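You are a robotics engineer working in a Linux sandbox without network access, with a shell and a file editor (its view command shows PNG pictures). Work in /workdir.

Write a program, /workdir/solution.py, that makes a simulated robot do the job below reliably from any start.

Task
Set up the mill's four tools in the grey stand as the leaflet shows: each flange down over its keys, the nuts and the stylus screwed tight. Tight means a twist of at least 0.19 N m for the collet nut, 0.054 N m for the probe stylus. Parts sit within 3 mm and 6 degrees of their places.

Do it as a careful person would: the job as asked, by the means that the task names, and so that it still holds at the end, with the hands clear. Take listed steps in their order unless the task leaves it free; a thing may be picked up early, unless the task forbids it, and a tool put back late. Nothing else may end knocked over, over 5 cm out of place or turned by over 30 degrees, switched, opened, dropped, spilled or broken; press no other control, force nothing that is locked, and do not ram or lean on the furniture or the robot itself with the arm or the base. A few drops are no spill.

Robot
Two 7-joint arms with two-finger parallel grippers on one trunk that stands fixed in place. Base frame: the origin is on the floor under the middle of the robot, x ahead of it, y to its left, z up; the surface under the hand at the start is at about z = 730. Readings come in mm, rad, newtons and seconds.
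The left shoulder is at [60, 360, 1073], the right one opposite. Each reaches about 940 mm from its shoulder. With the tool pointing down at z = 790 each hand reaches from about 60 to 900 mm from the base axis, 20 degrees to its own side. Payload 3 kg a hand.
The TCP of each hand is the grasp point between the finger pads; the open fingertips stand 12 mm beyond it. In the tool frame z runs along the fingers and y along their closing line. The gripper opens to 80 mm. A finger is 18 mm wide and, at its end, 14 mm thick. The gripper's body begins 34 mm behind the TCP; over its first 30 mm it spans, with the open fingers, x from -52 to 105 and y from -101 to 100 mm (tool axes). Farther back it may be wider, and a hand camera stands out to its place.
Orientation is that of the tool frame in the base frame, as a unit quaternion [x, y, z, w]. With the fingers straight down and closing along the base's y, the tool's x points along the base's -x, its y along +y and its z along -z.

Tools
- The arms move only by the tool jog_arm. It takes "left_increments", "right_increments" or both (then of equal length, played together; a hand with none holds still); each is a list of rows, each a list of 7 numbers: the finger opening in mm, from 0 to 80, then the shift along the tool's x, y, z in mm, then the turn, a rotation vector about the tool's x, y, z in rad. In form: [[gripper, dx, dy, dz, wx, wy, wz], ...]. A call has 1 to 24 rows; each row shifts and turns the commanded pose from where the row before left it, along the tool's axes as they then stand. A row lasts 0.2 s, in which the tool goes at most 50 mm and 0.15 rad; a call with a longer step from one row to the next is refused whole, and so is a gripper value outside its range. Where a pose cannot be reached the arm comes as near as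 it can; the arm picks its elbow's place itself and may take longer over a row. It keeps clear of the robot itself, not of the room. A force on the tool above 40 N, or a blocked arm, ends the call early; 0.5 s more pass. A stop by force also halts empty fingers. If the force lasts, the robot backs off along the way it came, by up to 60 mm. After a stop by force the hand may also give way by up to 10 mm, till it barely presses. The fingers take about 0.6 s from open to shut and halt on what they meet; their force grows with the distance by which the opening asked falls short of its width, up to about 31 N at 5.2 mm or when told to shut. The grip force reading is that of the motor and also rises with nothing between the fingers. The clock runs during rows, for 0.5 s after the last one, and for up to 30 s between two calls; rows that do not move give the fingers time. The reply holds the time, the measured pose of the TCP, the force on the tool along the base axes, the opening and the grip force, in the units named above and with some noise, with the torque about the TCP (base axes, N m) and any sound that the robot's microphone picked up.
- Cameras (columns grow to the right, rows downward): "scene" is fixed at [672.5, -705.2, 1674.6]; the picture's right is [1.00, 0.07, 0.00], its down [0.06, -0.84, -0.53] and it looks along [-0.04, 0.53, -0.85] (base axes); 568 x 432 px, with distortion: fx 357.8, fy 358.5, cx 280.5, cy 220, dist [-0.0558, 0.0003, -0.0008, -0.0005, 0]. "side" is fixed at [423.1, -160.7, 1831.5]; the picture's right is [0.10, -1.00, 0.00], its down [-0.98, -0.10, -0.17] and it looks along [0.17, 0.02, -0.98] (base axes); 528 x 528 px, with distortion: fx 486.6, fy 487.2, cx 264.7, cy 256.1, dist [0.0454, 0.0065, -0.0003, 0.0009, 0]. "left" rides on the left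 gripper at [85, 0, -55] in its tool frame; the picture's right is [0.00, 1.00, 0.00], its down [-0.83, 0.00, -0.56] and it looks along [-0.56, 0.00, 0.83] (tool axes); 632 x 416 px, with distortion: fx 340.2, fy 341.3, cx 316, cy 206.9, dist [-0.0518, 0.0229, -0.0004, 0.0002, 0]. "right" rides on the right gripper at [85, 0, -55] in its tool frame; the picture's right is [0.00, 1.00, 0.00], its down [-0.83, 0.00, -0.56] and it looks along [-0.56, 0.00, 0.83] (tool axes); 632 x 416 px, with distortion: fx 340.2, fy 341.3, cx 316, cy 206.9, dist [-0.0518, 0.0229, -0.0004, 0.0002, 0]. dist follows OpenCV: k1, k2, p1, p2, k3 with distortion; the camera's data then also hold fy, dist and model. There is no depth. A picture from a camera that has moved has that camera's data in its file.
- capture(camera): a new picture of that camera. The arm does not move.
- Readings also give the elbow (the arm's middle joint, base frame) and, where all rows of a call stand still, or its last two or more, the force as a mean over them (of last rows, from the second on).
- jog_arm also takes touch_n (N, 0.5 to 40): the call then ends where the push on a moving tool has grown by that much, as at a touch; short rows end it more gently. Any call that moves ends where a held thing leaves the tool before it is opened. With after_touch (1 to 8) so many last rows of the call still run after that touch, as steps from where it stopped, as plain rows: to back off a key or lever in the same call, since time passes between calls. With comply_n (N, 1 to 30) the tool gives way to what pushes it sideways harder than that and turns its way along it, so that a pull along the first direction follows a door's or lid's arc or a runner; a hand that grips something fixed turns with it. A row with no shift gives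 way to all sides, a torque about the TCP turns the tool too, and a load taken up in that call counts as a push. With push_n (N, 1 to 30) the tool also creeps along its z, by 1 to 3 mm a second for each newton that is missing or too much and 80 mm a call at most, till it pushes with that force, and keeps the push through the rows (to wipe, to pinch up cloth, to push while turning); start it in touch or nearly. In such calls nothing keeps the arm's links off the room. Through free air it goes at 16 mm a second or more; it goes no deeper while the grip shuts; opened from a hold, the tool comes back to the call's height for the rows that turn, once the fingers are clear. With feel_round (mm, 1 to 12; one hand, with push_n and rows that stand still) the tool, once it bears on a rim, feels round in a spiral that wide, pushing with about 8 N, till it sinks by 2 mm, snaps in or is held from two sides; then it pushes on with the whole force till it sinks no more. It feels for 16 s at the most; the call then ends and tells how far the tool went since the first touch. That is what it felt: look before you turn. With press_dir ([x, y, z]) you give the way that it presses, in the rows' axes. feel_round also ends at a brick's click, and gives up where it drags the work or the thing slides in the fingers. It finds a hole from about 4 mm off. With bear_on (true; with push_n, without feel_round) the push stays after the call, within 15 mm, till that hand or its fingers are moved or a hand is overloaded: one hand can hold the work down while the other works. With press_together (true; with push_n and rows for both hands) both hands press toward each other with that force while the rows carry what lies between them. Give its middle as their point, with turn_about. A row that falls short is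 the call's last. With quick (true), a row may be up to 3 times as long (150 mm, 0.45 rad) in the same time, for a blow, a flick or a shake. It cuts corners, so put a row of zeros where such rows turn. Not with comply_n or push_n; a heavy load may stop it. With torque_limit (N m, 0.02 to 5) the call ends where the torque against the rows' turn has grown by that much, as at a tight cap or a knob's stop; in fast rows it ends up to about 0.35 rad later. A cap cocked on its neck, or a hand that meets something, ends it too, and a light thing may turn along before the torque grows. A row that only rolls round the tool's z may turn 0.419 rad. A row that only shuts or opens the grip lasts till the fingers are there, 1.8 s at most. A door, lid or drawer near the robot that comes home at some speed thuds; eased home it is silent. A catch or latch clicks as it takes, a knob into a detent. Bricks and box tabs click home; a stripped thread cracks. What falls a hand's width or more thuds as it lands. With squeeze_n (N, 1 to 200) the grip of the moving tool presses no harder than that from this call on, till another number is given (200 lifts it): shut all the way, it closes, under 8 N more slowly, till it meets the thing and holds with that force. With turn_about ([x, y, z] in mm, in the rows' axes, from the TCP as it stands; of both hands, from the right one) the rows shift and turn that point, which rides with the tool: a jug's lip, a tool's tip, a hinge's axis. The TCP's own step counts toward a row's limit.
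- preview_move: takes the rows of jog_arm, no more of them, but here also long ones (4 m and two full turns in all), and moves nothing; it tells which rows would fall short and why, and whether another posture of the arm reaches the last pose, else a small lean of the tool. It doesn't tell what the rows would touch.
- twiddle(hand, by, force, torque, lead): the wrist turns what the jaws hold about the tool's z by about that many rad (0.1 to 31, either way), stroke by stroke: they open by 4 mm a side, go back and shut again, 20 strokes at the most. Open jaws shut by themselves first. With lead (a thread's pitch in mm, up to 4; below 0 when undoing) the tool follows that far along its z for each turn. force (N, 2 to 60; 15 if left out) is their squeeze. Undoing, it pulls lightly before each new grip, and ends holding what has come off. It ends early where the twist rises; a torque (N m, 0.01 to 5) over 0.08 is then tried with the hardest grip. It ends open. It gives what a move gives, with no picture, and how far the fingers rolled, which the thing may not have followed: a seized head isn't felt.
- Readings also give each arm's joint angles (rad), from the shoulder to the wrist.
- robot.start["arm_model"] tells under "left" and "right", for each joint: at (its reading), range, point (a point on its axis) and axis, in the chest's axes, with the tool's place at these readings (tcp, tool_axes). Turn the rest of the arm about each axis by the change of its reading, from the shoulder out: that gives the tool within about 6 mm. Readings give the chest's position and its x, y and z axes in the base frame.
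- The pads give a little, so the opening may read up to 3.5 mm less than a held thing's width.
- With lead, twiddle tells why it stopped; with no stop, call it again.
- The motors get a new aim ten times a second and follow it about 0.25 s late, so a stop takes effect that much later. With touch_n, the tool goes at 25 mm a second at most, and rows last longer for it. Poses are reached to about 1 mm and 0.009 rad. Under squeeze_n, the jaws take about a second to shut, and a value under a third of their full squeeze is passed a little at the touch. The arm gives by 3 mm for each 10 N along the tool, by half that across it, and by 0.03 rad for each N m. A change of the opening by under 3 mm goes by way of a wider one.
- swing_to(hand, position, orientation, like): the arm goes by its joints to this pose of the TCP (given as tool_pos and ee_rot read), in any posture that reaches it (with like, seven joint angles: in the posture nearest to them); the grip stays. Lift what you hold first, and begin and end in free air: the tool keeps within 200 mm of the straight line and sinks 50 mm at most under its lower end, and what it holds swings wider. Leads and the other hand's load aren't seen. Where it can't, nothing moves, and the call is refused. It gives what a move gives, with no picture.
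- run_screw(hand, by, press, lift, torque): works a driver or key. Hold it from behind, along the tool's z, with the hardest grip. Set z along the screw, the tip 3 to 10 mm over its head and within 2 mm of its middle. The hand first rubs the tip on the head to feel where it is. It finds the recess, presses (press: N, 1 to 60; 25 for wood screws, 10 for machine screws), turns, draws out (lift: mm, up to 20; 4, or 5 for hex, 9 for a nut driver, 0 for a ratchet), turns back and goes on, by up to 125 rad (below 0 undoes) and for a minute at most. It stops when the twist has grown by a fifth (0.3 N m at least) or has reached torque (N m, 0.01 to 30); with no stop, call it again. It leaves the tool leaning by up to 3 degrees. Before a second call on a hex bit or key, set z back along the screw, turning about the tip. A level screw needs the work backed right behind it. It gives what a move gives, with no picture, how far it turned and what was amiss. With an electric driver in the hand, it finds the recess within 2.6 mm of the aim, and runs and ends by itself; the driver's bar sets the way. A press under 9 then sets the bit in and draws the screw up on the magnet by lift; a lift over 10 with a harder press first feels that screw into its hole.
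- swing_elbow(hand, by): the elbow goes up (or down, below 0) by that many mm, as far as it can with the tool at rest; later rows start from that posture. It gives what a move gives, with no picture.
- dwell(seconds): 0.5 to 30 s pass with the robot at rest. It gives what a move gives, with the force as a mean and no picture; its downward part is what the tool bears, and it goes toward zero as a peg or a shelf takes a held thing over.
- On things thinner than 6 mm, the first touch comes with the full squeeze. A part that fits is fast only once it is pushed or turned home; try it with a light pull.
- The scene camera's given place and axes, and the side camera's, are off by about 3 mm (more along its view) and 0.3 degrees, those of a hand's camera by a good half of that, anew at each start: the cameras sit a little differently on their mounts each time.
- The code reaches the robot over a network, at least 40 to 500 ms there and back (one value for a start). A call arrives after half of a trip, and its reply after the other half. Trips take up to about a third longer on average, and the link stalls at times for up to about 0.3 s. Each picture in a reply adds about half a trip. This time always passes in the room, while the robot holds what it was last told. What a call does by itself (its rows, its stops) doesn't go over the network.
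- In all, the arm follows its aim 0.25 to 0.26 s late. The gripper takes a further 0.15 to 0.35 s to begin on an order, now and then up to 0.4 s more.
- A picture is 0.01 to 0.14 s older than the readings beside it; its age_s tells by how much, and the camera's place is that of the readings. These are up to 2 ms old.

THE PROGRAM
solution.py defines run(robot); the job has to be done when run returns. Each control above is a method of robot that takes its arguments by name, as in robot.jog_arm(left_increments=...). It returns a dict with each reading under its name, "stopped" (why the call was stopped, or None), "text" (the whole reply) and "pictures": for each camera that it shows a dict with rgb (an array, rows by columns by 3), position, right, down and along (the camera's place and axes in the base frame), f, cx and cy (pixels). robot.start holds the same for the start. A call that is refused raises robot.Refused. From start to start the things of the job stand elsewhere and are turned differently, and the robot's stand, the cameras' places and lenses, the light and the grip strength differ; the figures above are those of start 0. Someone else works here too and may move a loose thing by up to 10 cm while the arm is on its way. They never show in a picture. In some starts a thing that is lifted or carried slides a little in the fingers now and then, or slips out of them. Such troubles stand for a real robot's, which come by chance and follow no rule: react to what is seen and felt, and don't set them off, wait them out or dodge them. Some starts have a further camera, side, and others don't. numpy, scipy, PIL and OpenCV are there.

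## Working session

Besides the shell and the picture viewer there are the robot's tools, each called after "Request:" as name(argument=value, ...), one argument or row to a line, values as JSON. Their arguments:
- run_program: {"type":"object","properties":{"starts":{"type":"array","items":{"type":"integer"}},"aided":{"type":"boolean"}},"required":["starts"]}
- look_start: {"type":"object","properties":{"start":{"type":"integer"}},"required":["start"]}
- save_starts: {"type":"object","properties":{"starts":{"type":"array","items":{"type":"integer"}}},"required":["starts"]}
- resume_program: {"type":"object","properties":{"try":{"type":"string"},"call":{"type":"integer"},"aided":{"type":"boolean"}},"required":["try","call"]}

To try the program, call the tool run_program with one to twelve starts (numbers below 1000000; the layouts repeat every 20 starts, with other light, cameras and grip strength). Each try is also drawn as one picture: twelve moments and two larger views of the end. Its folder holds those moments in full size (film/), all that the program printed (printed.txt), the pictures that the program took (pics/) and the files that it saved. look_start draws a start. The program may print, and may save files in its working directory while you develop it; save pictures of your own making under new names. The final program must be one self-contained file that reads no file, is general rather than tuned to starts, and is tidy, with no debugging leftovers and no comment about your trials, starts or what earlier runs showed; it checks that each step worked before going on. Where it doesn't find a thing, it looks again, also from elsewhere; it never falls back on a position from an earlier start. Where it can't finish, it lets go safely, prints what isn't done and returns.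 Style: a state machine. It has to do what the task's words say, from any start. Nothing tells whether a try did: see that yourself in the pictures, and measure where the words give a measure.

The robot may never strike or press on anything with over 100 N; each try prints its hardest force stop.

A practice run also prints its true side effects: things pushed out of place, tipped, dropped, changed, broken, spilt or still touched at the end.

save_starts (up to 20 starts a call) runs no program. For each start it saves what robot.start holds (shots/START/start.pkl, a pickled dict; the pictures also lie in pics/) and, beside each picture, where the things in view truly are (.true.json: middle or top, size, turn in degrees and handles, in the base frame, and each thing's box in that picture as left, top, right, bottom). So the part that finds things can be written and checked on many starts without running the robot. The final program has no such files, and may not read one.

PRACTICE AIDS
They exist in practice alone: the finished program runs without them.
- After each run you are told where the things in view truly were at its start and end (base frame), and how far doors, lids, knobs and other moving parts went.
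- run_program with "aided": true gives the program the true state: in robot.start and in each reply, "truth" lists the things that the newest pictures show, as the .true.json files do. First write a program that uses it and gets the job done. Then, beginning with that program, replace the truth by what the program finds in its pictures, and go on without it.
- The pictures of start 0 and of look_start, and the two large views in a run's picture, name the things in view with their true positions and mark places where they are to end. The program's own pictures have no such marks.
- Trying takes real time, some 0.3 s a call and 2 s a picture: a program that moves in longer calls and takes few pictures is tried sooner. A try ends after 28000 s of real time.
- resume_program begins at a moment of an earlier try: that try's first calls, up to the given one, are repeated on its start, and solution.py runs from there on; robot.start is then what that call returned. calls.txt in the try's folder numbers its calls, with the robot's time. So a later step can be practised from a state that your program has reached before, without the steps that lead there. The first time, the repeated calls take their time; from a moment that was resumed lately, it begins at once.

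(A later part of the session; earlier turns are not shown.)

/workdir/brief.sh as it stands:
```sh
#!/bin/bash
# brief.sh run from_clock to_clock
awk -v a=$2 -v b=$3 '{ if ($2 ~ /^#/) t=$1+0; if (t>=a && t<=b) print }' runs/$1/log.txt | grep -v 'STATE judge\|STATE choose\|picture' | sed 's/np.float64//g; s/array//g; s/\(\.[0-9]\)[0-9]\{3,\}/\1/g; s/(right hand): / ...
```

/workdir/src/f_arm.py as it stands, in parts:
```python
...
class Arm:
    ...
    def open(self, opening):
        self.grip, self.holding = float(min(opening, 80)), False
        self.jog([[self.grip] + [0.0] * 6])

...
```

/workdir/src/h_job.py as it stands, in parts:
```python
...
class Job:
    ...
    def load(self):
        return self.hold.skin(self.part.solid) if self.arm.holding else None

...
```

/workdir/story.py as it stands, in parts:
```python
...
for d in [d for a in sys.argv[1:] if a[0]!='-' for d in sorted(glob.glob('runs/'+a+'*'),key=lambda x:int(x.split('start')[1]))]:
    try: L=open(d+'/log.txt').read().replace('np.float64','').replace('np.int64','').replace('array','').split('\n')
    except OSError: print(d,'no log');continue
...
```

View /workdir/v/pr.png

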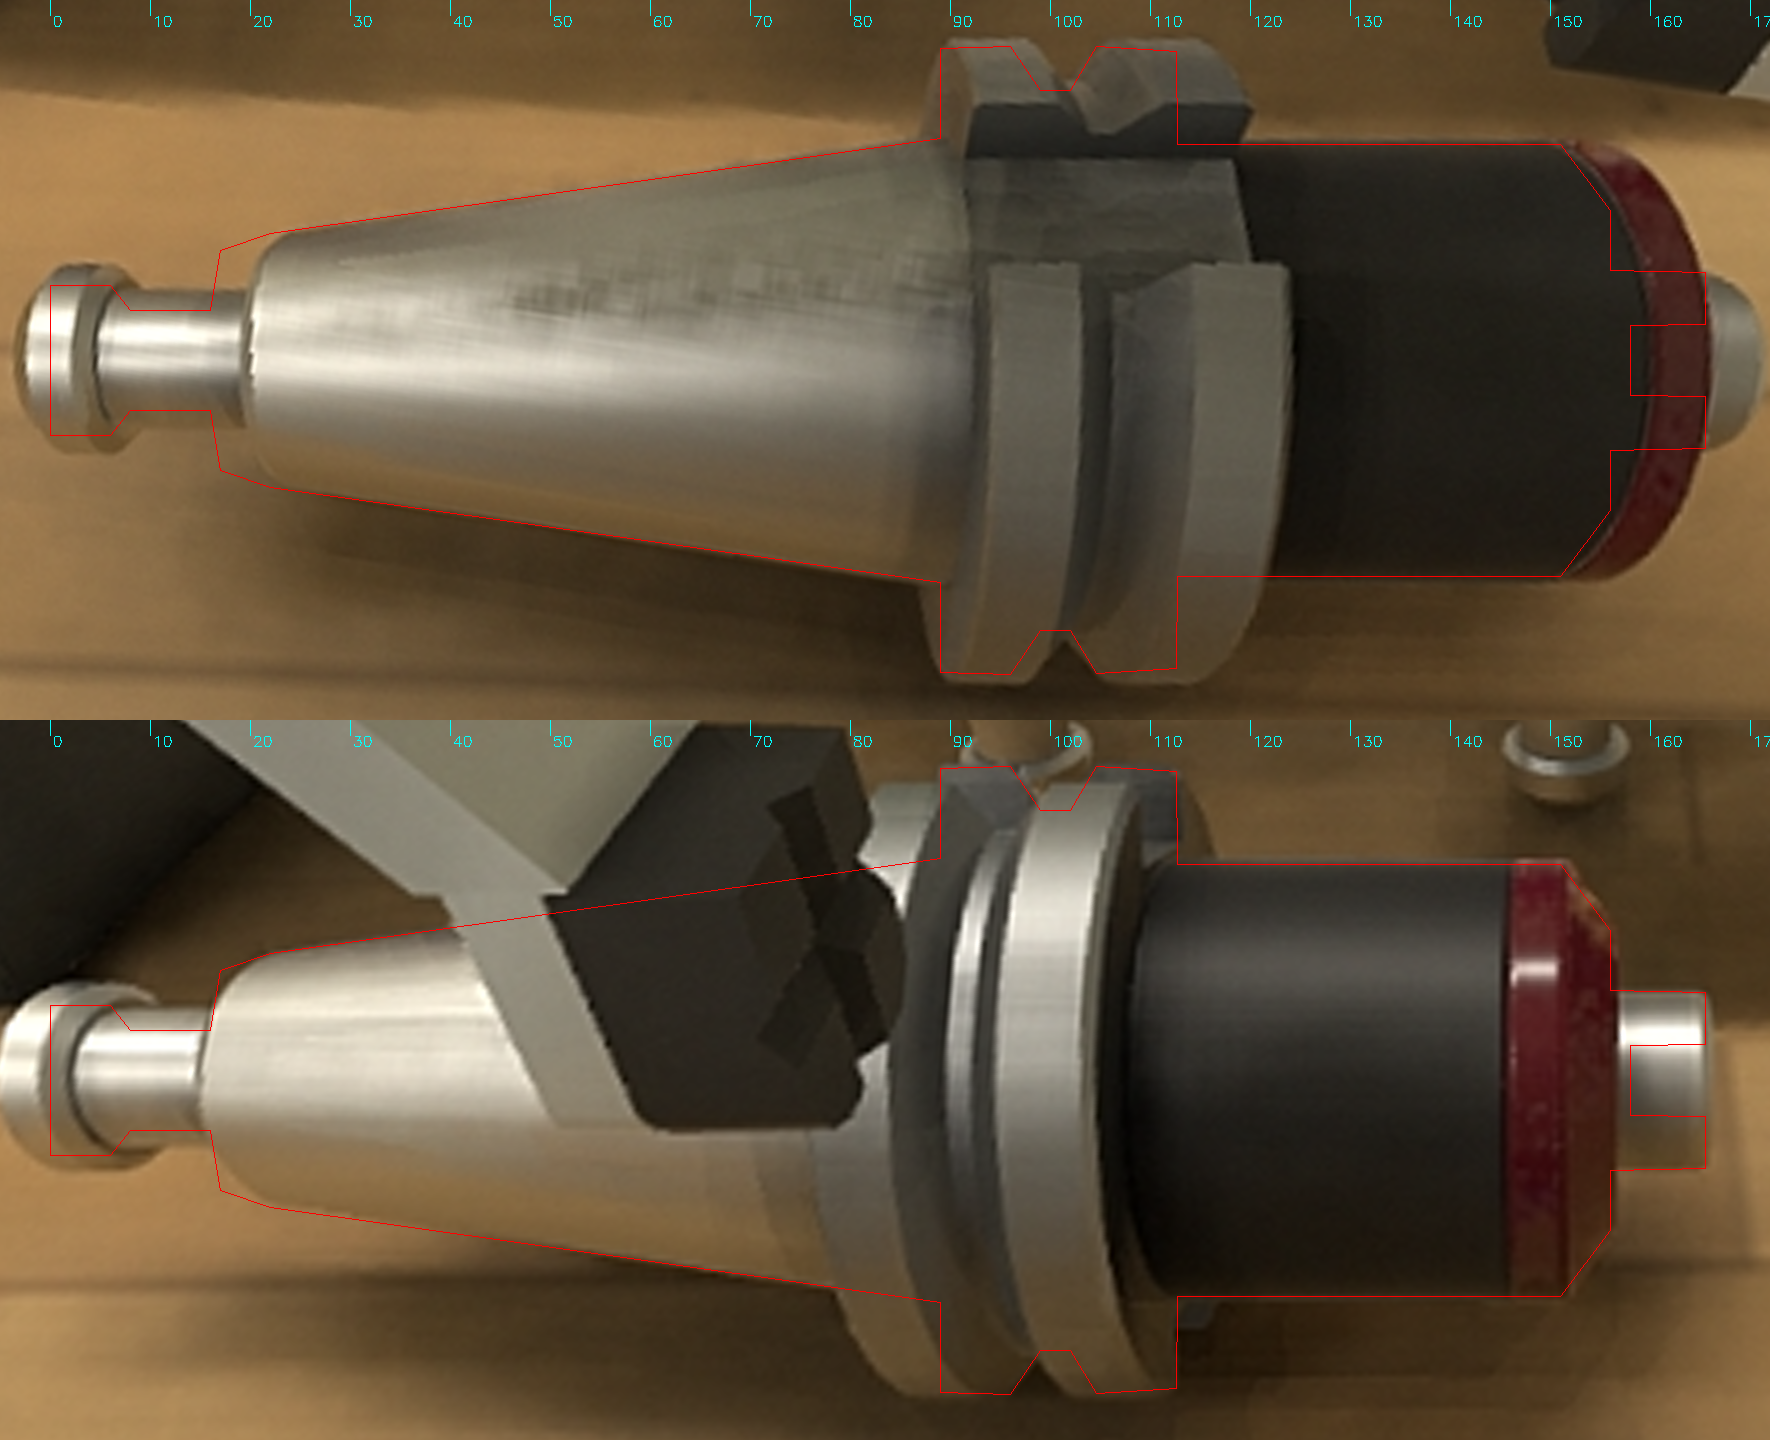

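```bash
cd /workdir && for d in runs/01[5-9]* runs/020*; do grep -B3 "TROUBLE Dropped('it slipped" $d/log.txt | grep -v picture | sed 's/np.float64//g; s/array//g; s/(right hand): //' | cut -c1-190 | sed "s|^|${d#runs/} |" | grep -v TROUBLE; done; ls runs/016_start1; cat runs/016_start13/printed.txt | head
```

```text
016_start1  150.1 #75 STATE carry ('chuck', 2) att 1
016_start1     155.8 #76 22  [ 668.2 -230.5  984.5] yaw -15 p -0 F [-0.6, -0.2, 0.0] Tz -0.01 op 0.2 j7 0.456 ['heard: thud', 'stopped in row 22 the held thing left the tool; the commanded pose is now 
016_start1     156.8 #77 1  [ 668.1 -230.5  984.4] yaw -15 p -0 F [0.8, 0.2, 0.5] Tz 0.01 op 0.2 j7 0.456 
016_start10  336.9 #164 STATE carry ('blue collet', 2) att 1
016_start10     342.6 #165 24  [ 613.4 -231.4  930.9] yaw -2 p -0 F [1.3, 0.1, 0.0] Tz -0.01 op 0.1 j7 0.168 ['heard: thud', 'stopped in row 24 the held thing left the tool; the commanded pose is now th
016_start10     343.7 #166 1  [ 611.7 -232.7  931. ] yaw -2 p -0 F [-0.4, -0.2, 1.0] Tz 0.04 op 0.1 j7 0.166 
016_start13  170.7 #80 STATE carry ('chuck', 2) att 1
016_start13     176.7 #81 22  [ 663.1 -231.6  982. ] yaw -16 p 0 F [1.1, 0.1, -0.8] Tz 0.01 op 0.1 j7 0.485 ['heard: thud', 'stopped in row 22 the held thing left the tool; the commanded pose is now the
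016_start13     177.9 #82 1  [ 663.1 -231.6  982. ] yaw -16 p 0 F [0.7, -0.7, -0.4] Tz -0.01 op 0.1 j7 0.485 
016_start3  228.5 #120 STATE carry ('red collet', 0) att 1
016_start3     229.7 #121 24  [ 547.5 -512.4  802.2] yaw 20 p -0 F [0.5, 0.0, 0.2] Tz 0.0 op 0.1 j7 -0.761 ['stopped in row 2 the held thing left the tool; the commanded pose is now the measured one']
016_start3     230.6 #122 1  [ 547.5 -512.5  802. ] yaw 20 p -0 F [-0.1, 0.0, 0.3] Tz 0.0 op 0.1 j7 -0.761 
016_start3 --
016_start3  469.9 #265 STATE carry ('nut', 0) att 1
016_start3     474.7 #266 24  [ 555.1 -106.3  793.3] yaw -0 p -0 F [0.2, 2.7, 0.7] Tz 0.0 op 0.0 j7 0.106 ['stopped in row 20 the held thing left the tool; the commanded pose is now the measured one']
016_start3     475.6 #267 1  [ 555.7 -109.1  792.8] yaw -0 p -0 F [-0.1, 0.6, -0.7] Tz 0.0 op 0.0 j7 0.108 
016_start5  245.0 #144 STATE carry ('green collet', 1) att 1
016_start5     248.3 #145 24  [ 557.5 -386.   830.4] yaw -1 p -0 F [0.1, 1.1, -0.7] Tz -0.03 op 0.0 j7 -0.227 ['stopped in row 13 the held thing left the tool; the commanded pose is now the measured on
016_start5     249.1 #146 1  [ 557.3 -387.7  829.4] yaw -1 p 0 F [0.9, 0.1, 0.4] Tz -0.02 op 0.0 j7 -0.225 
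016_start5 --
016_start5  587.9 #332 STATE carry ('end mill', 0) att 1
016_start5     594.3 #333 24  [554.4 -66.4 945.4] yaw 0 p -0 F [-0.5, 0.2, -0.3] Tz 0.01 op 0.0 j7 0.737 ['heard: thud', 'stopped in row 24 the held thing left the tool; the commanded pose is now the m
016_start5     595.1 #334 1  [554.4 -66.4 945.4] yaw 0 p -0 F [-0.2, -0.8, 0.1] Tz 0.0 op 0.0 j7 0.737 
019_start0  179.5 #95 STATE carry ('probe', 3) att 1
019_start0     183.6 #96 24  [ 554.2 -130.   888.7] yaw 15 p 0 F [0.2, -0.6, 0.3] Tz 0.01 op 0.3 j7 0.215 ['stopped in row 17 the held thing left the tool; the commanded pose is now the measured one']
019_start0     184.4 #97 1  [ 554.3 -127.9  887.9] yaw 15 p 0 F [-0.1, 0.5, 0.3] Tz -0.01 op 0.3 j7 0.213 
019_start2     151.3 #74 24  [ 561.4 -231.   910.9] yaw -15 p -0 F [0.2, 0.3, 0.3] Tz 0.01 op 20.5 j7 0.524 
019_start2     152.2 #75 5  [ 561.6 -230.7  912.1] yaw -15 p 0 F [0.1, 0.2, 0.3] Tz 0.0 op 0.2 j7 0.524 ['stopped in row 2 the held thing left the tool; the commanded pose is now the measured one']
019_start2     153.1 #76 1  [ 561.6 -230.8  911.3] yaw -15 p -0 F [0.3, -0.1, -0.4] Tz 0.0 op 0.2 j7 0.524 
019_start4   INJECT 10/27 [ 509.3 -304.1  779.7]
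019_start4     242.9 #125 24  [580.5 -66.4 880. ] yaw 0 p 0 F [0.2, 1.0, -0.4] Tz 0.02 op 0.0 j7 0.501 
019_start4     243.7 #126 1  [580.5 -66.3 880. ] yaw 0 p 0 F [0.1, 0.0, -0.6] Tz 0.0 op 0.0 j7 0.503 
019_start4 --
019_start4   INJECT 6/26 [ 509.5 -457.4  803.9]
019_start4     286.8 #153 24  [ 608.7 -147.9  906.1] yaw 4 p 0 F [-0.4, 0.4, -0.2] Tz 0.02 op 0.0 j7 0.246 
019_start4     287.6 #154 1  [ 608.7 -147.9  906.2] yaw 4 p 0 F [0.3, -0.1, -0.3] Tz 0.03 op 0.0 j7 0.248 
019_start4 --
019_start4   INJECT 15/23 [ 530.7 -230.6  806.1]
019_start4     327.0 #181 23  [ 666.6 -230.4  939. ] yaw -3 p 0 F [-0.2, 1.0, 0.2] Tz -0.01 op 0.0 j7 0.143 
019_start4     327.9 #182 1  [ 666.2 -230.   938.3] yaw -3 p 0 F [-0.6, -0.3, 0.1] Tz 0.01 op 0.0 j7 0.145 
019_start4 --
019_start4   INJECT 3/27 [ 582.8 -489.9  854. ]
019_start4     424.2 #239 24  [ 599.6 -150.3  916.3] yaw 4 p 0 F [0.3, 0.0, 0.0] Tz 0.01 op 0.0 j7 0.119 
019_start4     425.1 #240 1  [ 599.5 -150.3  915.9] yaw 3 p 0 F [0.5, -0.9, -0.2] Tz 0.0 op 0.0 j7 0.119 
019_start4 --
019_start4   INJECT 19/29 [ 524.3 -276.   832.9]
019_start4     472.0 #267 24  [ 544.8 -231.5  875.4] yaw -4 p 0 F [0.0, 0.4, 0.2] Tz 0.02 op 0.1 j7 0.058 
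019_start4     472.8 #268 1  [ 544.8 -231.6  875.4] yaw -4 p 0 F [-0.1, -0.3, -0.4] Tz -0.03 op 0.1 j7 0.058 
019_start4 --
019_start4   INJECT 7/32 [ 506.4 -433.1  796.6]
019_start4     566.4 #309 24  [534.2 -66.1 825.1] yaw 42 p 0 F [-0.3, 0.6, 0.8] Tz -0.01 op 0.3 j7 -0.588 
019_start4     567.2 #310 1  [534.1 -66.4 824.6] yaw 42 p 0 F [0.5, -0.4, 0.7] Tz 0.0 op 0.3 j7 -0.588 
019_start4 --
019_start4     610.4 #337 24  [ 558.3 -145.7  885.3] yaw -220 p -0 F [0.4, 0.0, -0.9] Tz -0.04 op 50.3 j7 -2.204 
019_start4     612.3 #338 6  [ 664.7 -145.8  971.1] yaw -220 p -0 F [-0.2, -0.2, 0.7] Tz 0.0 op 0.0 j7 -2.262 
019_start4     613.1 #339 1  [ 664.1 -145.2  970.8] yaw -220 p -0 F [0.5, -0.4, 0.3] Tz 0.0 op 0.0 j7 -2.262 
019_start4 --
019_start4   INJECT 6/24 [ 508.8 -484.4  804.6]
019_start4     671.2 #366 24  [ 667.  -230.4  973.8] yaw 5 p -34 F [0.5, 0.3, 0.3] Tz -0.01 op 0.0 j7 -0.161 
019_start4     672.0 #367 1  [ 666.9 -230.5  973.8] yaw 5 p -34 F [0.9, 0.7, -0.2] Tz 0.0 op 0.0 j7 -0.161 
019_start4 --
019_start4   INJECT 17/25 [ 536.6 -313.3  816.3]
019_start4     714.6 #394 24  [ 642.3 -314.   937.9] yaw 21 p 0 F [1.4, -0.2, -1.3] Tz 0.02 op 0.1 j7 -0.62 
019_start4     715.4 #395 1  [ 642.1 -313.5  937.6] yaw 21 p 0 F [0.1, 0.7, 0.0] Tz 0.0 op 0.1 j7 -0.62 
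019_start7   59.7 #30 STATE lift ('chuck', 0) att 1
019_start7      63.5 #31 20 {'touch_n': 22} [641.3  90.8 943.4] yaw 15 p -0 F [0.2, -0.6, -0.5] Tz 0.01 op 0.0 j7 0.489 ['stopped in row 16 the held thing left the tool; the commanded pose is now the m
019_start7      64.4 #32 1  [641.3  90.8 943.2] yaw 15 p -0 F [-0.2, 0.4, 0.2] Tz 0.02 op 0.0 j7 0.489 
019_start8   INJECT 3/26 [ 509.3 -541.9  803.6]
019_start8     325.0 #150 24  [ 621.1 -150.5  905.3] yaw 2 p -0 F [-0.3, -0.3, 0.4] Tz 0.03 op 0.0 j7 0.237 
019_start8     326.1 #151 1  [ 620.8 -150.3  905.3] yaw 2 p 0 F [0.0, -0.4, -1.1] Tz -0.03 op 0.0 j7 0.239 
019_start8 --
019_start8   INJECT 8/21 [ 510.7 -330.1  780.4]
019_start8     375.1 #178 21  [ 675.8 -235.   934.5] yaw -6 p -0 F [-0.1, 0.0, 0.0] Tz 0.03 op 0.1 j7 0.161 
019_start8     376.2 #179 1  [ 675.4 -234.7  933.8] yaw -6 p 0 F [0.0, -0.5, 0.0] Tz -0.02 op 0.1 j7 0.161 
019_start8 --
019_start8   INJECT 8/30 [ 523.3 -397.2  839.5]
019_start8     429.9 #206 24  [570.2 -65.6 861.8] yaw -2 p -0 F [0.2, 0.0, -0.2] Tz 0.01 op 0.1 j7 0.361 
019_start8     431.1 #207 1  [570.1 -65.6 861.7] yaw -2 p -0 F [-0.4, 1.3, 0.3] Tz -0.02 op 0.1 j7 0.363 
019_start8 --
019_start8   INJECT 9/29 [ 521.9 -404.5  828.7]
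019_start8     482.3 #234 24  [ 588.5 -147.4  885. ] yaw 2 p -0 F [0.5, -0.5, 0.4] Tz 0.0 op 0.0 j7 0.134 
019_start8     483.4 #235 1  [ 588.  -147.1  884.5] yaw 2 p -0 F [-1.2, 0.0, 1.1] Tz 0.03 op 0.0 j7 0.134 
019_start8 --
019_start8   INJECT 16/28 [ 525.3 -306.9  815. ]
019_start8     541.7 #262 24  [ 589.9 -229.7  896.3] yaw -6 p 0 F [0.1, -0.8, -0.7] Tz -0.01 op 0.0 j7 0.099 
019_start8     542.8 #263 1  [ 589.7 -229.6  895.9] yaw -6 p 0 F [0.2, -0.1, 0.2] Tz 0.01 op 0.0 j7 0.098 
019_start8 --
019_start8     594.7 #290 24  [607.5 -67.5 928.6] yaw 41 p 0 F [0.5, -0.3, 1.0] Tz -0.01 op 49.9 j7 -0.482 ['heard: thud']
019_start8     597.0 #291 4  [677.7 -69.  977.2] yaw 41 p 0 F [-0.1, 0.4, 0.5] Tz 0.02 op 0.0 j7 -0.504 ['heard: thud, thud']
019_start8     598.1 #292 1  [677.7 -69.  977.2] yaw 41 p 0 F [-0.7, -0.1, 0.0] Tz -0.03 op 0.0 j7 -0.504 
019_start8 --
019_start8   INJECT 13/31 [ 506.4 -295.8  813.7]
019_start8     642.7 #315 24  [ 543.6 -147.6  827.6] yaw -222 p -0 F [-0.4, 0.1, 0.6] Tz -0.02 op 0.1 j7 -2.168 
019_start8     643.8 #316 1  [ 543.6 -147.7  827.8] yaw -222 p -0 F [0.4, 0.2, -0.4] Tz 0.01 op 0.1 j7 -2.168 
019_start8 --
019_start8   INJECT 11/29 [ 506.9 -400.6  811.7]
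019_start8     711.8 #343 24  [ 556.5 -230.7  900.1] yaw 7 p -35 F [0.8, -0.5, 0.2] Tz -0.01 op 0.0 j7 -0.278 
019_start8     712.9 #344 1  [ 556.3 -230.6  900.1] yaw 7 p -35 F [0.3, -0.4, -0.3] Tz 0.02 op 0.0 j7 -0.278 
019_start8 --
019_start8   INJECT 7/24 [ 514.4 -489.8  792.3]
019_start8     767.2 #371 24  [ 674.9 -313.   942.5] yaw 19 p 0 F [-0.1, 0.3, 0.3] Tz 0.0 op 0.0 j7 -0.672 
019_start8     768.2 #372 1  [ 674.7 -313.1  942.4] yaw 19 p 0 F [1.0, 0.6, -0.6] Tz 0.01 op 0.0 j7 -0.672 
019_start9     275.6 #123 24  [603.7 -66.3 886.3] yaw -2 p -0 F [-1.3, 0.0, 0.5] Tz -0.03 op 32.0 j7 0.52 
019_start9     277.3 #124 3  [679.1 -69.5 937.5] yaw -2 p -0 F [-0.9, -0.2, 0.7] Tz -0.01 op 0.0 j7 0.457 
019_start9     278.5 #125 1  [678.8 -69.4 937.7] yaw -2 p -0 F [-0.6, -0.6, 0.0] Tz 0.04 op 0.0 j7 0.457 
019_start9 --
019_start9   INJECT 18/26 [ 529.3 -149.6  804.6]
019_start9     334.0 #152 24  [ 619.2 -152.5  905.4] yaw 2 p -0 F [-0.2, 0.3, -0.7] Tz 0.03 op 0.0 j7 0.248 
019_start9     335.1 #153 1  [ 618.9 -152.4  905.2] yaw 2 p -0 F [-0.3, -0.3, 0.0] Tz 0.02 op 0.0 j7 0.25 
019_start9 --
019_start9   INJECT 10/21 [ 509.6 -280.6  780.9]
019_start9     388.3 #180 21  [ 672.8 -234.3  937.1] yaw -6 p -0 F [-0.7, -0.1, 0.5] Tz -0.03 op 0.2 j7 0.166 
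019_start9     389.5 #181 1  [ 672.5 -234.4  937.2] yaw -6 p -0 F [0.8, 0.2, 0.9] Tz 0.0 op 0.2 j7 0.166 
019_start9 --
019_start9   INJECT 13/34 [ 523.  -296.2  842.4]
019_start9     443.4 #208 24  [ 530.1 -109.2  831.4] yaw -2 p 0 F [0.3, -0.6, 0.1] Tz -0.01 op 0.0 j7 0.326 
019_start9     444.5 #209 1  [ 530.3 -108.5  831.2] yaw -2 p 0 F [0.0, -0.5, 0.8] Tz 0.0 op 0.0 j7 0.325 
019_start9 --
019_start9   INJECT 14/28 [ 520.5 -251.   828.3]
019_start9     500.7 #236 24  [ 598.6 -147.8  913.8] yaw 1 p -0 F [-0.3, 0.0, 0.4] Tz 0.01 op 0.0 j7 0.246 
019_start9     501.9 #237 1  [ 598.2 -147.9  913.5] yaw 1 p -0 F [-0.5, 0.0, 0.0] Tz -0.01 op 0.0 j7 0.246 
019_start9 --
019_start9   INJECT 19/26 [ 548.1 -230.9  879.7]
019_start9     557.1 #264 24  [ 625.5 -229.3  953. ] yaw -6 p 0 F [0.2, -0.2, -0.8] Tz 0.06 op 0.0 j7 0.192 
019_start9     558.3 #265 1  [ 625.5 -229.4  953.1] yaw -6 p 0 F [-0.1, 0.2, 0.5] Tz -0.01 op 0.0 j7 0.192 
019_start9 --
019_start9   INJECT 15/31 [ 507.3 -160.9  802.4]
019_start9     610.2 #292 24  [562.5 -67.4 850.6] yaw 40 p -0 F [-0.4, -0.6, -0.5] Tz -0.01 op 0.0 j7 -0.365 ['heard: thud, thud, thud']
019_start9     611.4 #293 1  [562.7 -67.  850.6] yaw 40 p -0 F [0.1, 0.3, 1.0] Tz 0.0 op 0.0 j7 -0.365 
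019_start9 --
019_start9   INJECT 13/23 [ 515.9 -341.8  795.1]
019_start9     798.3 #379 23  [ 672.8 -310.9  939.4] yaw 20 p -0 F [0.0, -0.4, -0.7] Tz 0.0 op 0.2 j7 -0.438 
019_start9     799.4 #380 1  [ 673.  -310.9  939.4] yaw 20 p -0 F [0.1, 0.1, -0.5] Tz 0.02 op 0.2 j7 -0.44 
020_start14   70.0 #31 STATE carry ('chuck', 0) att 1
020_start14      75.6 #32 21  [672.1 -67.4 984.7] yaw -45 p -0 F [-0.4, 0.6, -0.7] Tz -0.01 op 0.1 j7 1.253 ['stopped in row 21 the held thing left the tool; the commanded pose is now the measured one']
020_start14      76.6 #33 1  [672.  -67.3 984.8] yaw -45 p -0 F [-1.5, 0.6, 0.1] Tz 0.02 op 0.1 j7 1.253 
020_start14 --
020_start14  432.9 #200 STATE carry ('probe', 3) att 1
020_start14     437.7 #201 24  [ 553.9 -255.9  881.9] yaw 15 p 1 F [-0.1, -1.6, 0.9] Tz -0.02 op 0.0 j7 -0.183 ['stopped in row 19 the held thing left the tool; the commanded pose is now the measured on
020_start14     438.7 #202 1  [ 553.7 -253.1  881.6] yaw 15 p 1 F [-0.1, 0.9, 0.1] Tz 0.01 op 0.0 j7 -0.182 
020_start14 --
020_start14 1092.4 #502 STATE carry ('blue collet', 2) att 1
020_start14    1095.0 #503 24  [ 553.5 -455.1  815.4] yaw 5 p 0 F [0.1, -0.2, 0.2] Tz 0.0 op 0.1 j7 -0.524 ['stopped in row 8 the held thing left the tool; the commanded pose is now the measured one']
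020_start14    1096.0 #504 1  [ 553.4 -455.3  815.4] yaw 5 p 0 F [-0.4, 0.7, -0.3] Tz 0.01 op 0.1 j7 -0.524 
020_start16  648.2 #329 STATE lift ('drill', 2) att 6
020_start16     650.2 #330 7 {'touch_n': 22} [ 528.7 -400.3  764.7] yaw 89 p 0 F [0.4, 0.2, 0.3] Tz -0.01 op 0.0 j7 -2.388 ['stopped in row 7 the held thing left the tool; the commanded pose is now the 
020_start16     651.0 #331 1  [ 528.7 -400.3  764.6] yaw 89 p 0 F [0.1, 0.0, 0.2] Tz -0.03 op 0.0 j7 -2.389 
020_start18  920.0 #401 STATE carry ('red collet', 0) att 6
020_start18     923.5 #402 17  [ 602.8 -107.2  900.5] yaw 55 p -2 F [1.2, -1.7, 0.2] Tz 0.01 op 0.0 j7 0.089 ['stopped in row 11 the held thing left the tool; the commanded pose is now the measured one'
020_start18     924.6 #403 1  [ 602.  -106.   899.6] yaw 55 p -3 F [0.1, -0.2, -0.4] Tz -0.03 op 0.0 j7 0.087 
020_start18 --
020_start18 1051.3 #461 STATE carry ('blue collet', 2) att 1
020_start18    1055.0 #462 19  [ 508.9 -261.1  779.3] yaw -4 p -0 F [0.4, 1.7, -0.7] Tz -0.03 op 0.1 j7 1.065 ['stopped in row 14 the held thing left the tool; the commanded pose is now the measured one
020_start18    1056.2 #463 1  [ 508.7 -263.4  779.6] yaw -4 p -0 F [0.5, 0.6, 0.4] Tz -0.01 op 0.1 j7 1.063 
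020_start18 --
020_start18 1241.6 #547 STATE carry ('nut', 0) att 1
020_start18    1244.8 #548 24  [ 504.2 -342.5  776.7] yaw 42 p -0 F [0.1, 0.9, 0.5] Tz 0.0 op 0.0 j7 -0.061 ['stopped in row 11 the held thing left the tool; the commanded pose is now the measured one']
020_start18    1246.0 #549 1  [ 503.3 -345.2  777.1] yaw 41 p -0 F [0.7, 0.2, 0.5] Tz -0.02 op 0.0 j7 -0.065 
020_start19 1115.5 #542 STATE carry ('nut', 2) att 9
020_start19    1118.5 #543 14  [ 603.9 -244.8  920.5] yaw 3 p 31 F [-0.2, 0.2, -0.1] Tz 0.0 op 0.1 j7 -0.93 ['stopped in row 10 the held thing left the tool; the commanded pose is now the measured one']
020_start19    1119.4 #544 1  [ 604.  -244.9  920.2] yaw 3 p 31 F [0.3, -0.3, -0.3] Tz -0.02 op 0.1 j7 -0.93 
calls.pkl
calls.txt
film
film.png
log.json
log.txt
pics
printed.txt
snaps.pkl
solution.py
Trouble in carry (chuck): it slipped out of the fingers
Trouble in locate (chuck): the arm was stopped (blocked)
Trouble in locate (chuck): the arm was stopped (blocked)
Trouble in locate (chuck): the arm was stopped (blocked)
Trouble in locate (chuck): the arm was stopped (blocked)
Trouble in locate (chuck): the arm was stopped (blocked)
Trouble in locate (chuck): the arm was stopped (blocked)
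Trouble in locate (chuck): the arm was stopped (blocked)
Trouble in locate (chuck): the arm was stopped (blocked)
Trouble in locate (chuck): the arm was stopped (blocked)
```

```bash
cd /workdir && grep -h "out of reach\|blocked\|preview" runs/020_start1[4579]/log.txt runs/020_start18/log.txt runs/020_start2*/log.txt | sed 's/np.float64//g; s/array//g; s/(1 is at the shoulder)//; s/right hand would fall short//' | cut -c1-260 | awk '!s[substr($0,1,60)]++' | head -70; ./brief.sh 020_start19 1060 1100 260 '^$' | head -50
```

```text
    982.9 #437 13  [803.8 -46.6 914.2] yaw -64 p 0 F [0.9, 0.2, 0.1] Tz 0.01 op 80.0 j7 1.497 ['right hand out of reach, approached as far as the arm can: row 11 (row 11: the arm is stretched; short by 2.0 ']
  TROUBLE Trouble('the arm was stopped (blocked)')
   preview : row 6 (row 6: joint 5 at its end ; short by 16.0 mm and 0.122 rad; no clear posture reaches the last pose from here; it does with the tool turned by 
   preview : row 6 (row 6: joint 5 at its end ; short by 28.0 mm and 0.227 rad; no clear posture reaches the last pose from here; it does with the tool turned by 
   preview : row 5 (row 5: joint 5 at its end ; short by 15.0 mm and 0.122 rad; no clear posture reaches the last pose from here; it does with the tool turned by 
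   preview : row 5 (row 5: joint 5 at its end ; short by 28.0 mm and 0.227 rad; no clear posture reaches the last pose from here; it does with the tool turned by 
   preview : row 5 (row 5: joint 5 at its end ; short by 29.0 mm and 0.227 rad; no clear posture reaches the last pose from here; it does with the tool turned by 
   preview : row 5 (row 5: joint 5 at its end ; short by 16.0 mm and 0.14 rad; no clear posture reaches the last pose from here; it does with the tool turned by [
   preview : row 2, 3, 4, 5, 6 (row 2: the arm is stretched; short by 2.0 mm and 0.122 rad; another posture of the arm reaches the last pose)
   preview : row 2, 3, 4 (row 2: the arm is stretched; short by 2.0 mm and 0.122 rad; another posture of the arm reaches the last pose)
   preview : row 2, 3, 4, 5 (row 2: the arm is stretched; short by 2.0 mm and 0.122 rad; another posture of the arm reaches the last pose)
   preview : row 3, 4 (row 3: the arm is stretched; short by 50.0 mm and 0.035 rad; another posture of the arm reaches the last pose)
   1089.6 #528 5 {'touch_n': 4} [ 663.2 -233.4  897.1] yaw 16 p 65 F [-1.0, -0.2, -0.9] Tz -0.01 op 41.0 j7 -1.904 ['right hand out of reach, approached as far as the arm can: row 2 (row 2: joint 5 at its end (1 is at the shoul']
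   preview : row 6 (row 6: joint 5 at its end ; short by 27.0 mm and 0.07 rad; no clear posture reaches the last pose from here; it does with the tool turned by [
 1061.0 #514 2 [ 498.7 -230.1 796.6] yaw 0 p 35 F [0.2, 0.3, -0.9] Tz 0.0 op 58.9 j7 -1.653 
1061.0 #514 STATE locate ('nut', 2) att 6
 1063.5 #515 6 [ 504.2 -230.1 823.7] yaw 0 p -0 F [0.0, 0.1, 0.1] Tz 0.04 op 79.5 j7 -0.19 
 1066.7 #517 10 [ 505. -232.1 824.6] yaw 73 p -0 F [0.2, -0.4, -0.4] Tz 0.02 op 79.5 j7 -1.306 
 SEEN judge 0.58 centre [ 504.9 -232.7 750.8] foot z 750.9 tilt 90.6 bearing 0 slot None TRUE [505.0, -233.0, 751.0] yaw 90.0 tilt 90 z [727.0, 775.0]
1066.7 #518 STATE grasp ('nut', 2) att 7
 GRIP Pose(place=([ 506.4, -232.7, 759.7]), yaw=(0.2), pitch=(-25.0), roll=(0.0)) op 59 merit 5.9 hold Hold(foot=([ 8.8, -0. , 13.8]), axis=([-0.9, 0. , -0.4]), slot=None) Landing(yaw=(15.0), last_yaw=(15.0), short=(0.0)) 
 1072.5 #520 11 [ 506. -233.7 804.2] yaw 1 p -25 F [0.0, -0.6, 0.6] Tz -0.02 op 58.9 j7 -0.195 
 1073.8 #521 3 {'touch_n': 6} [ 505.8 -233.1 789.7] yaw 1 p -25 F [-0.2, 0.3, -0.1] Tz -0.03 op 58.9 j7 -0.208 
 1076.2 #522 8 {'touch_n': 6} [ 505.4 -233.1 759.5] yaw 1 p -25 F [0.4, -0.4, 0.0] Tz 0.01 op 58.9 j7 -0.244 
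 1078.2 #523 3 [ 505.2 -233.2 759.2] yaw 1 p -25 F [0.1, -0.1, 0.4] Tz 0.0 op 41.0 j7 -0.244 
1078.2 #523 STATE lift ('nut', 2) att 7
 1079.4 #524 2 {'touch_n': 22} [ 506.4 -232.9 767.6] yaw 1 p -25 F [-0.1, -0.1, -0.6] Tz -0.01 op 41.0 j7 -0.236 
1079.4 #524 STATE carry ('nut', 2) att 7
 1083.8 #525 14 [ 661.7 -231.7 968.5] yaw 15 p 66 F [-0.1, -0.7, -1.6] Tz 0.02 op 41.0 j7 -1.869 
1083.8 #525 STATE insert ('nut', 2) att 7
 1087.5 #526 15 {'touch_n': 5} [ 663. -230.8 900. ] yaw 15 p 66 F [-0.2, 0.5, -1.3] Tz 0.02 op 41.0 j7 -1.92 
 1088.4 #527 1 [ 662.4 -232.1 899.6] yaw 15 p 66 F [-0.4, 0.2, -0.4] Tz 0.01 op 41.0 j7 -1.92 
 1089.6 #528 5 {'touch_n': 4} [ 663.2 -233.4 897.1] yaw 16 p 65 F [-1.0, -0.2, -0.9] Tz -0.01 op 41.0 j7 -1.904 ['right hand out of reach, approached as far as the arm can: row 2 (row 2: joint 5 at its end (1 is at the shoul']
 TROUBLE Trouble('the arm was stopped (blocked)')
1089.6 #528 STATE recover ('nut', 2) att 7
1089.6 #528 STATE set_down ('nut', 2) att 8
 1093.7 #529 16 [ 506. -232.6 775.4] yaw 0 p -25 F [-1.0, -0.7, -0.8] Tz 0.0 op 41.0 j7 -0.414 
 1095.2 #530 4 {'touch_n': 4} [ 506.1 -232.1 759.6] yaw 0 p -25 F [-0.4, -1.1, -1.6] Tz 0.03 op 41.0 j7 -0.419 
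 1096.5 #531 1 [ 506.8 -232. 759.8] yaw 0 p -25 F [-1.2, -0.2, 0.1] Tz 0.01 op 58.7 j7 -0.417 
 1097.9 #532 2 [ 505.7 -231.2 797.2] yaw 0 p -25 F [-1.1, 0.6, 0.1] Tz 0.0 op 58.7 j7 -0.396 
1097.9 #532 STATE locate ('nut', 2) att 8
 1099.8 #533 5 [ 502.4 -231.6 824.8] yaw -1 p 0 F [0.0, -0.1, -0.1] Tz 0.0 op 79.9 j7 -0.503 
```

```bash
cd /workdir && python - <<'EOF'
import pickle,numpy as np
np.set_printoptions(suppress=True,linewidth=200,precision=2)
st,C=pickle.load(open('runs/020_start16/calls.pkl','rb'))
for j in st['arm_model']['right'] if isinstance(st['arm_model']['right'],list) else st['arm_model']['right'].items(): print(j)
for n,(name,k,r) in enumerate(C):
    if isinstance(r,dict) and 'right_joint angles' in r and (640<r['clock']<716 or 20<r['clock']<50 or r['clock']>1000): print(n,r['clock'],name,np.array(r['right_tool_pos']),np.array(r['right_joint angles']),r['right_elbow'])
print([r['text'] for name,k,r in C if isinstance(r,dict) and abs(r.get('clock',0)-709.1)<0.06][0])
EOF
```

```text
('at', [0.0363, -0.31329, 0.08273, 2.45795, 0.03037, 0.99623, 0.09826])
('range', [[-2.86234, 2.86234], [-1.72788, 1.72788], [-2.86234, 2.86234], [0.10472, 3.03687], [-2.86234, 2.86234], [-0.57596, 3.12414], [-3.64774, 2.07694]])
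('point', [[60.0, -360.0, 0.0], [60.0, -360.0, 0.0], [-37.3, -363.5, 300.6], [40.6, -353.9, 326.0], [405.7, -315.2, 186.4], [405.7, -315.2, 186.4], [493.3, -306.6, 79.4]])
('axis', [[0.0, 0.0, 1.0], [-0.0363, 0.9993, 0.0], [-0.3079, -0.0112, 0.9513], [-0.1149, 0.9931, -0.0255], [0.8353, 0.0827, -0.5436], [-0.0985, 0.9951, -0.0001], [0.0, -0.0001, -1.0]])
('slides', [False, False, False, False, False, False, False])
('tcp', [493.3, -306.6, -20.6])
('tool_axes', [[-1.0, -0.0005, 0.0001], [-0.0005, 1.0, -0.0001], [0.0, -0.0001, -1.0]])
9 21.4 jog_arm [ 670.3 -167.1  930.8] [ 0.47  0.44 -0.18  1.85  0.1   0.86  1.78] [248.5, -277.0, 1324.5]
11 24.9 jog_arm [ 647.5 -196.6  930.5] [ 0.21  0.35  0.06  1.98 -0.03  0.81  0.13] [240.6, -313.8, 1342.8]
13 28.5 jog_arm [ 677.8 -215.2  930.8] [-0.05  0.43  0.31  1.87 -0.17  0.86 -1.53] [266.2, -346.8, 1326.6]
15 32.0 jog_arm [ 692.8 -183.   931. ] [-0.24  0.56  0.58  1.76 -0.38  0.93 -3.06] [290.1, -370.0, 1303.4]
17 37.6 jog_arm [ 594.1 -530.2  923.5] [-0.34  0.26  0.07  2.13 -0.25  0.81 -1.15] [215.3, -407.1, 1357.4]
19 40.5 jog_arm [ 582.3 -505.7  924.7] [-0.24  0.26 -0.03  2.09  0.01  0.96 -0.01] [217.4, -399.6, 1357.3]
21 48.2 jog_arm [638.6  90.9 925.5] [ 0.51  0.74  0.21  1.36 -0.17  1.06  0.89] [288.1, -211.2, 1249.3]
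325 642.4 jog_arm [ 529.1 -398.2  784.2] [ 0.91  0.63 -0.85  2.39  1.02  0.54 -2.36] [249.4, -217.9, 1296.0]
326 643.7 jog_arm [ 528.7 -399.1  769. ] [ 0.88  0.67 -0.82  2.37  1.09  0.54 -2.4 ] [262.1, -211.1, 1285.3]
327 645.7 jog_arm [ 528.7 -400.   742.5] [ 0.81  0.73 -0.73  2.33  1.16  0.51 -2.45] [276.1, -211.5, 1267.0]
328 648.2 jog_arm [ 522.4 -395.8  742.4] [ 0.82  0.72 -0.73  2.35  1.16  0.51 -2.43] [274.4, -210.3, 1270.3]
329 650.2 jog_arm [ 528.7 -400.3  764.7] [ 0.85  0.67 -0.79  2.37  1.08  0.53 -2.39] [262.1, -218.9, 1283.9]
330 651.0 jog_arm [ 528.7 -400.3  764.6] [ 0.85  0.67 -0.79  2.37  1.08  0.53 -2.39] [262.1, -218.9, 1283.9]
331 652.6 jog_arm [ 528.7 -400.3  764.6] [ 0.85  0.67 -0.79  2.37  1.08  0.53 -2.39] [262.1, -218.9, 1283.9]
332 654.0 jog_arm [ 526.8 -400.3  823. ] [ 1.02  0.54 -0.99  2.44  0.89  0.58 -2.26] [222.7, -227.0, 1321.7]
333 655.5 jog_arm [ 527.3 -402.1  805.2] [ 0.94  0.56 -0.91  2.42  0.92  0.56 -2.4 ] [237.9, -226.2, 1314.7]
335 658.5 jog_arm [ 526.1 -400.9  807.6] [ 1.11  0.71 -1.07  2.4   1.11  0.69 -1.23] [229.9, -182.5, 1286.6]
338 662.6 jog_arm [ 518.4 -393.1  783.9] [ 0.98  0.64 -0.9   2.42  1.08  0.56 -2.07] [242.4, -202.7, 1295.7]
339 663.9 jog_arm [ 518.  -393.5  768.8] [ 0.93  0.67 -0.84  2.4   1.13  0.55 -2.1 ] [253.2, -201.0, 1284.4]
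340 665.7 jog_arm [ 517.8 -391.9  745.2] [ 0.87  0.72 -0.77  2.37  1.19  0.52 -2.15] [266.1, -204.3, 1268.5]
341 672.3 jog_arm [ 517.1 -391.7  745.2] [ 0.87  0.72 -0.77  2.37  1.19  0.52 -2.14] [267.0, -200.9, 1271.5]
342 674.5 jog_arm [ 518.  -392.6  777.2] [ 0.96  0.65 -0.87  2.41  1.1   0.55 -2.08] [248.3, -205.6, 1289.3]
343 681.8 jog_arm [ 657.4 -235.1  957. ] [ 1.64  1.14 -1.3   2.37 -2.86  0.88  0.94] [116.8, -57.3, 1184.0]
344 683.9 jog_arm [ 657.3 -234.8  942.4] [ 1.62  1.15 -1.26  2.36 -2.83  0.9   0.93] [123.1, -55.1, 1178.7]
345 684.7 jog_arm [ 660.3 -232.7  942.3] [ 1.62  1.15 -1.26  2.35 -2.82  0.89  0.93] [123.8, -58.4, 1175.3]
346 685.9 jog_arm [ 660.6 -232.8  939.6] [ 1.61  1.16 -1.25  2.35 -2.82  0.9   0.92] [126.0, -54.6, 1177.6]
348 687.1 jog_arm [ 660.8 -232.8  943.8] [ 1.62  1.15 -1.26  2.35 -2.83  0.89  0.93] [124.0, -58.8, 1177.1]
349 687.9 jog_arm [ 662.2 -232.7  943.5] [ 1.61  1.15 -1.26  2.35 -2.83  0.89  0.92] [126.7, -56.8, 1184.4]
350 689.4 jog_arm [ 662.3 -232.4  937.5] [ 1.61  1.15 -1.25  2.34 -2.81  0.9   0.92] [127.7, -58.5, 1176.2]
351 690.3 jog_arm [ 662.1 -232.8  940.6] [ 1.61  1.15 -1.25  2.35 -2.82  0.9   0.92] [126.9, -61.0, 1181.5]
352 691.2 jog_arm [ 661.6 -231.6  940.8] [ 1.61  1.15 -1.25  2.34 -2.82  0.89  0.92] [125.1, -55.9, 1179.7]
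353 692.5 jog_arm [ 661.7 -231.5  937.2] [ 1.61  1.15 -1.25  2.34 -2.81  0.9   0.91] [128.5, -56.4, 1179.9]
354 693.3 jog_arm [ 661.3 -231.3  941.4] [ 1.61  1.14 -1.26  2.35 -2.83  0.89  0.91] [126.0, -61.4, 1181.8]
355 694.1 jog_arm [ 660.3 -231.6  941.6] [ 1.62  1.14 -1.26  2.35 -2.82  0.9   0.91] [125.4, -58.1, 1182.0]
356 695.5 jog_arm [ 660.5 -231.5  936.1] [ 1.61  1.14 -1.24  2.35 -2.81  0.9   0.91] [125.4, -56.9, 1182.0]
357 696.4 jog_arm [ 660.6 -231.5  940.2] [ 1.61  1.14 -1.25  2.35 -2.82  0.9   0.91] [125.7, -59.1, 1182.9]
358 697.2 jog_arm [ 660.1 -232.2  941. ] [ 1.61  1.13 -1.25  2.35 -2.82  0.9   0.91] [123.8, -57.5, 1181.0]
359 698.6 jog_arm [ 659.2 -232.3  935. ] [ 1.61  1.14 -1.24  2.35 -2.81  0.91  0.9 ] [129.1, -60.6, 1180.2]
360 699.4 jog_arm [ 659.3 -232.5  939.8] [ 1.61  1.13 -1.25  2.35 -2.82  0.9   0.9 ] [127.4, -63.2, 1183.7]
361 700.3 jog_arm [ 659.5 -233.5  939.5] [ 1.61  1.13 -1.25  2.35 -2.82  0.9   0.9 ] [128.6, -60.5, 1184.1]
362 701.7 jog_arm [ 659.5 -233.7  934.5] [ 1.6   1.13 -1.24  2.35 -2.81  0.91  0.9 ] [130.9, -60.0, 1182.4]
363 702.5 jog_arm [ 660.1 -233.8  938.8] [ 1.6   1.13 -1.25  2.35 -2.82  0.91  0.9 ] [128.3, -60.7, 1183.8]
364 703.4 jog_arm [ 661.2 -234.4  938.7] [ 1.6   1.13 -1.25  2.35 -2.82  0.91  0.9 ] [126.6, -59.5, 1181.9]
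365 704.8 jog_arm [ 661.3 -233.4  932. ] [ 1.59  1.13 -1.23  2.34 -2.81  0.92  0.89] [131.5, -60.1, 1182.0]
366 706.1 jog_arm [ 661.2 -233.7  932.8] [ 1.59  1.13 -1.23  2.35 -2.81  0.91  0.89] [133.4, -62.6, 1183.7]
367 707.3 jog_arm [ 661.8 -233.3  959.6] [ 1.66  1.23 -1.32  2.35 -2.86  0.85  1.03] [111.5, -48.9, 1157.6]
368 709.1 jog_arm [ 661.5 -232.   966.5] [ 1.69  1.3  -1.34  2.35 -2.85  0.83  1.11] [104.2, -43.0, 1136.8]
369 710.0 jog_arm [ 661.5 -232.1  966.5] [ 1.69  1.3  -1.34  2.35 -2.85  0.83  1.11] [104.2, -43.0, 1136.8]
370 710.9 jog_arm [ 661.6 -232.2  968.6] [ 1.7   1.36 -1.35  2.34 -2.86  0.81  1.16] [97.0, -40.7, 1125.2]
371 711.9 jog_arm [ 661.6 -232.3  968.6] [ 1.7   1.36 -1.35  2.34 -2.86  0.81  1.16] [97.0, -40.7, 1125.2]
372 712.8 jog_arm [ 661.6 -232.3  968.6] [ 1.7   1.36 -1.35  2.34 -2.86  0.81  1.16] [97.0, -40.7, 1125.2]
373 713.8 jog_arm [ 661.4 -232.2  971.4] [ 1.71  1.4  -1.36  2.34 -2.87  0.8   1.21] [95.7, -41.4, 1112.5]
374 714.8 jog_arm [ 661.4 -232.4  971.2] [ 1.71  1.4  -1.36  2.34 -2.87  0.8   1.21] [95.8, -35.3, 1111.6]
375 715.6 jog_arm [ 661.4 -232.4  971.2] [ 1.71  1.4  -1.36  2.34 -2.87  0.8   1.21] [95.8, -35.3, 1111.6]
589 1001.2 jog_arm [ 592.1  -12.2 1099.6] [ 2.85 -1.09 -1.58  1.24 -0.8   1.89  1.06] [349.2, -361.5, 1216.2]
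590 1002.0 jog_arm [ 591.7  -11.  1099.4] [ 2.85 -1.09 -1.58  1.24 -0.8   1.89  1.06] [349.2, -361.5, 1216.2]
591 1003.1 jog_arm [ 591.3  -11.9 1104.6] [ 2.85 -1.06 -1.61  1.24 -0.77  1.88  1.04] [348.1, -358.9, 1228.1]
592 1006.8 jog_arm [ 601.3 -478.1 1098.8] [ 1.89 -1.1  -1.41  1.58 -0.94  2.03  0.45] [223.2, -596.7, 1228.7]
594 1009.4 jog_arm [ 603.6 -176.4 1098.9] [ 2.41 -1.05 -1.49  1.52 -0.78  1.89  0.9 ] [319.1, -478.5, 1236.7]
596 1012.1 jog_arm [ 595.   -14.6 1097.4] [ 2.85 -1.05 -1.63  1.24 -0.76  1.87  1.03] [351.1, -358.4, 1225.9]
597 1013.7 jog_arm [ 596.2  -15.  1097.4] [ 2.86 -1.05 -1.63  1.23 -0.76  1.87  1.03] [351.1, -358.4, 1225.9]
598 1014.6 jog_arm [ 596.3  -16.3 1106.4] [ 2.85 -1.04 -1.63  1.22 -0.76  1.88  1.03] [347.3, -359.1, 1228.8]
599 1017.6 jog_arm [ 601.8 -483.1 1098.8] [ 1.89 -1.08 -1.43  1.57 -0.93  2.02  0.42] [223.6, -592.6, 1231.8]
601 1020.0 jog_arm [ 600.2 -182.5 1099.3] [ 2.39 -1.03 -1.5   1.54 -0.76  1.88  0.88] [310.3, -482.3, 1242.8]
603 1022.7 jog_arm [ 591.3   -9.5 1097.7] [ 2.85 -1.08 -1.6   1.25 -0.79  1.88  1.05] [352.9, -359.2, 1218.4]
604 1024.3 jog_arm [ 591.3   -9.5 1097.7] [ 2.85 -1.08 -1.6   1.25 -0.79  1.88  1.05] [352.9, -359.2, 1218.4]
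605 1025.2 jog_arm [ 591.7  -10.2 1101.3] [ 2.86 -1.04 -1.63  1.24 -0.75  1.87  1.03] [347.2, -356.2, 1227.8]
606 1029.0 jog_arm [ 599.8 -477.1 1101.9] [ 1.88 -1.07 -1.41  1.59 -0.93  2.02  0.45] [222.1, -592.8, 1233.8]
608 1032.2 jog_arm [ 601.1 -178.8 1100.7] [ 2.39 -1.02 -1.5   1.54 -0.76  1.87  0.89] [307.6, -482.2, 1242.9]
610 1034.1 jog_arm [ 596.   -15.2 1100.5] [ 2.86 -1.05 -1.63  1.23 -0.77  1.88  1.03] [349.5, -356.4, 1222.2]
611 1035.8 jog_arm [ 596.   -14.3 1100.7] [ 2.86 -1.05 -1.63  1.23 -0.77  1.88  1.04] [349.8, -356.6, 1226.0]
612 1036.8 jog_arm [ 596.   -14.4 1100.8] [ 2.86 -1.05 -1.63  1.23 -0.76  1.88  1.04] [349.8, -356.6, 1226.0]
613 1037.6 jog_arm [ 596.   -14.4 1100.8] [ 2.86 -1.05 -1.63  1.23 -0.76  1.88  1.04] [349.8, -356.6, 1226.0]
614 1038.6 jog_arm [ 596.4  -16.2 1106.5] [ 2.85 -1.05 -1.62  1.23 -0.76  1.88  1.03] [348.5, -362.3, 1227.9]
615 1039.5 jog_arm [ 596.2  -16.2 1106.4] [ 2.85 -1.05 -1.62  1.23 -0.76  1.88  1.03] [347.1, -362.3, 1228.0]
616 1040.3 jog_arm [ 597.   -16.5 1110.2] [ 2.86 -1.04 -1.62  1.22 -0.76  1.89  1.03] [349.9, -361.6, 1227.9]
clock: 709.1
left_tool_pos: [449.2, 478.7, 1100.1]
left_ee_rot: [0.0, 1.0, 0.0, 0.0]
left_force: [0.7, 0.3, -0.4]
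left_ft_torque: [-0.03, 0.01, -0.02]
left_opening: 80.0
left_finger_force: 0.1
left_joint angles: [-0.024, -0.468, -0.244, 2.456, -0.12, 1.145, -0.194]
left_elbow: [-10.9, 377.5, 1392.6]
right_tool_pos: [661.5, -232.0, 966.5]
right_ee_rot: [0.71, 0.052, 0.7, -0.056]
right_force: [-0.5, 0.6, -0.5]
right_ft_torque: [-0.01, 0.0, -0.03]
right_opening: 80.1
right_finger_force: 0.0
right_joint angles: [1.689, 1.304, -1.339, 2.346, -2.855, 0.826, 1.107]
right_elbow: [104.2, -43.0, 1136.8]
right hand out of reach, approached as far as the arm can: row 2 (row 2: joint 5 at its end (1 is at the shoulder); short by 1.0 mm and 0.14 rad)
right joints allow a turn about the tool's z of: [1.222, -5.061]
chest position: [0.2, -0.0, 1073.1]
chest axes: [[1.0, 0.0, 0.0], [0.0, 1.0, 0.0], [0.0, 0.0, 1.0]]
```

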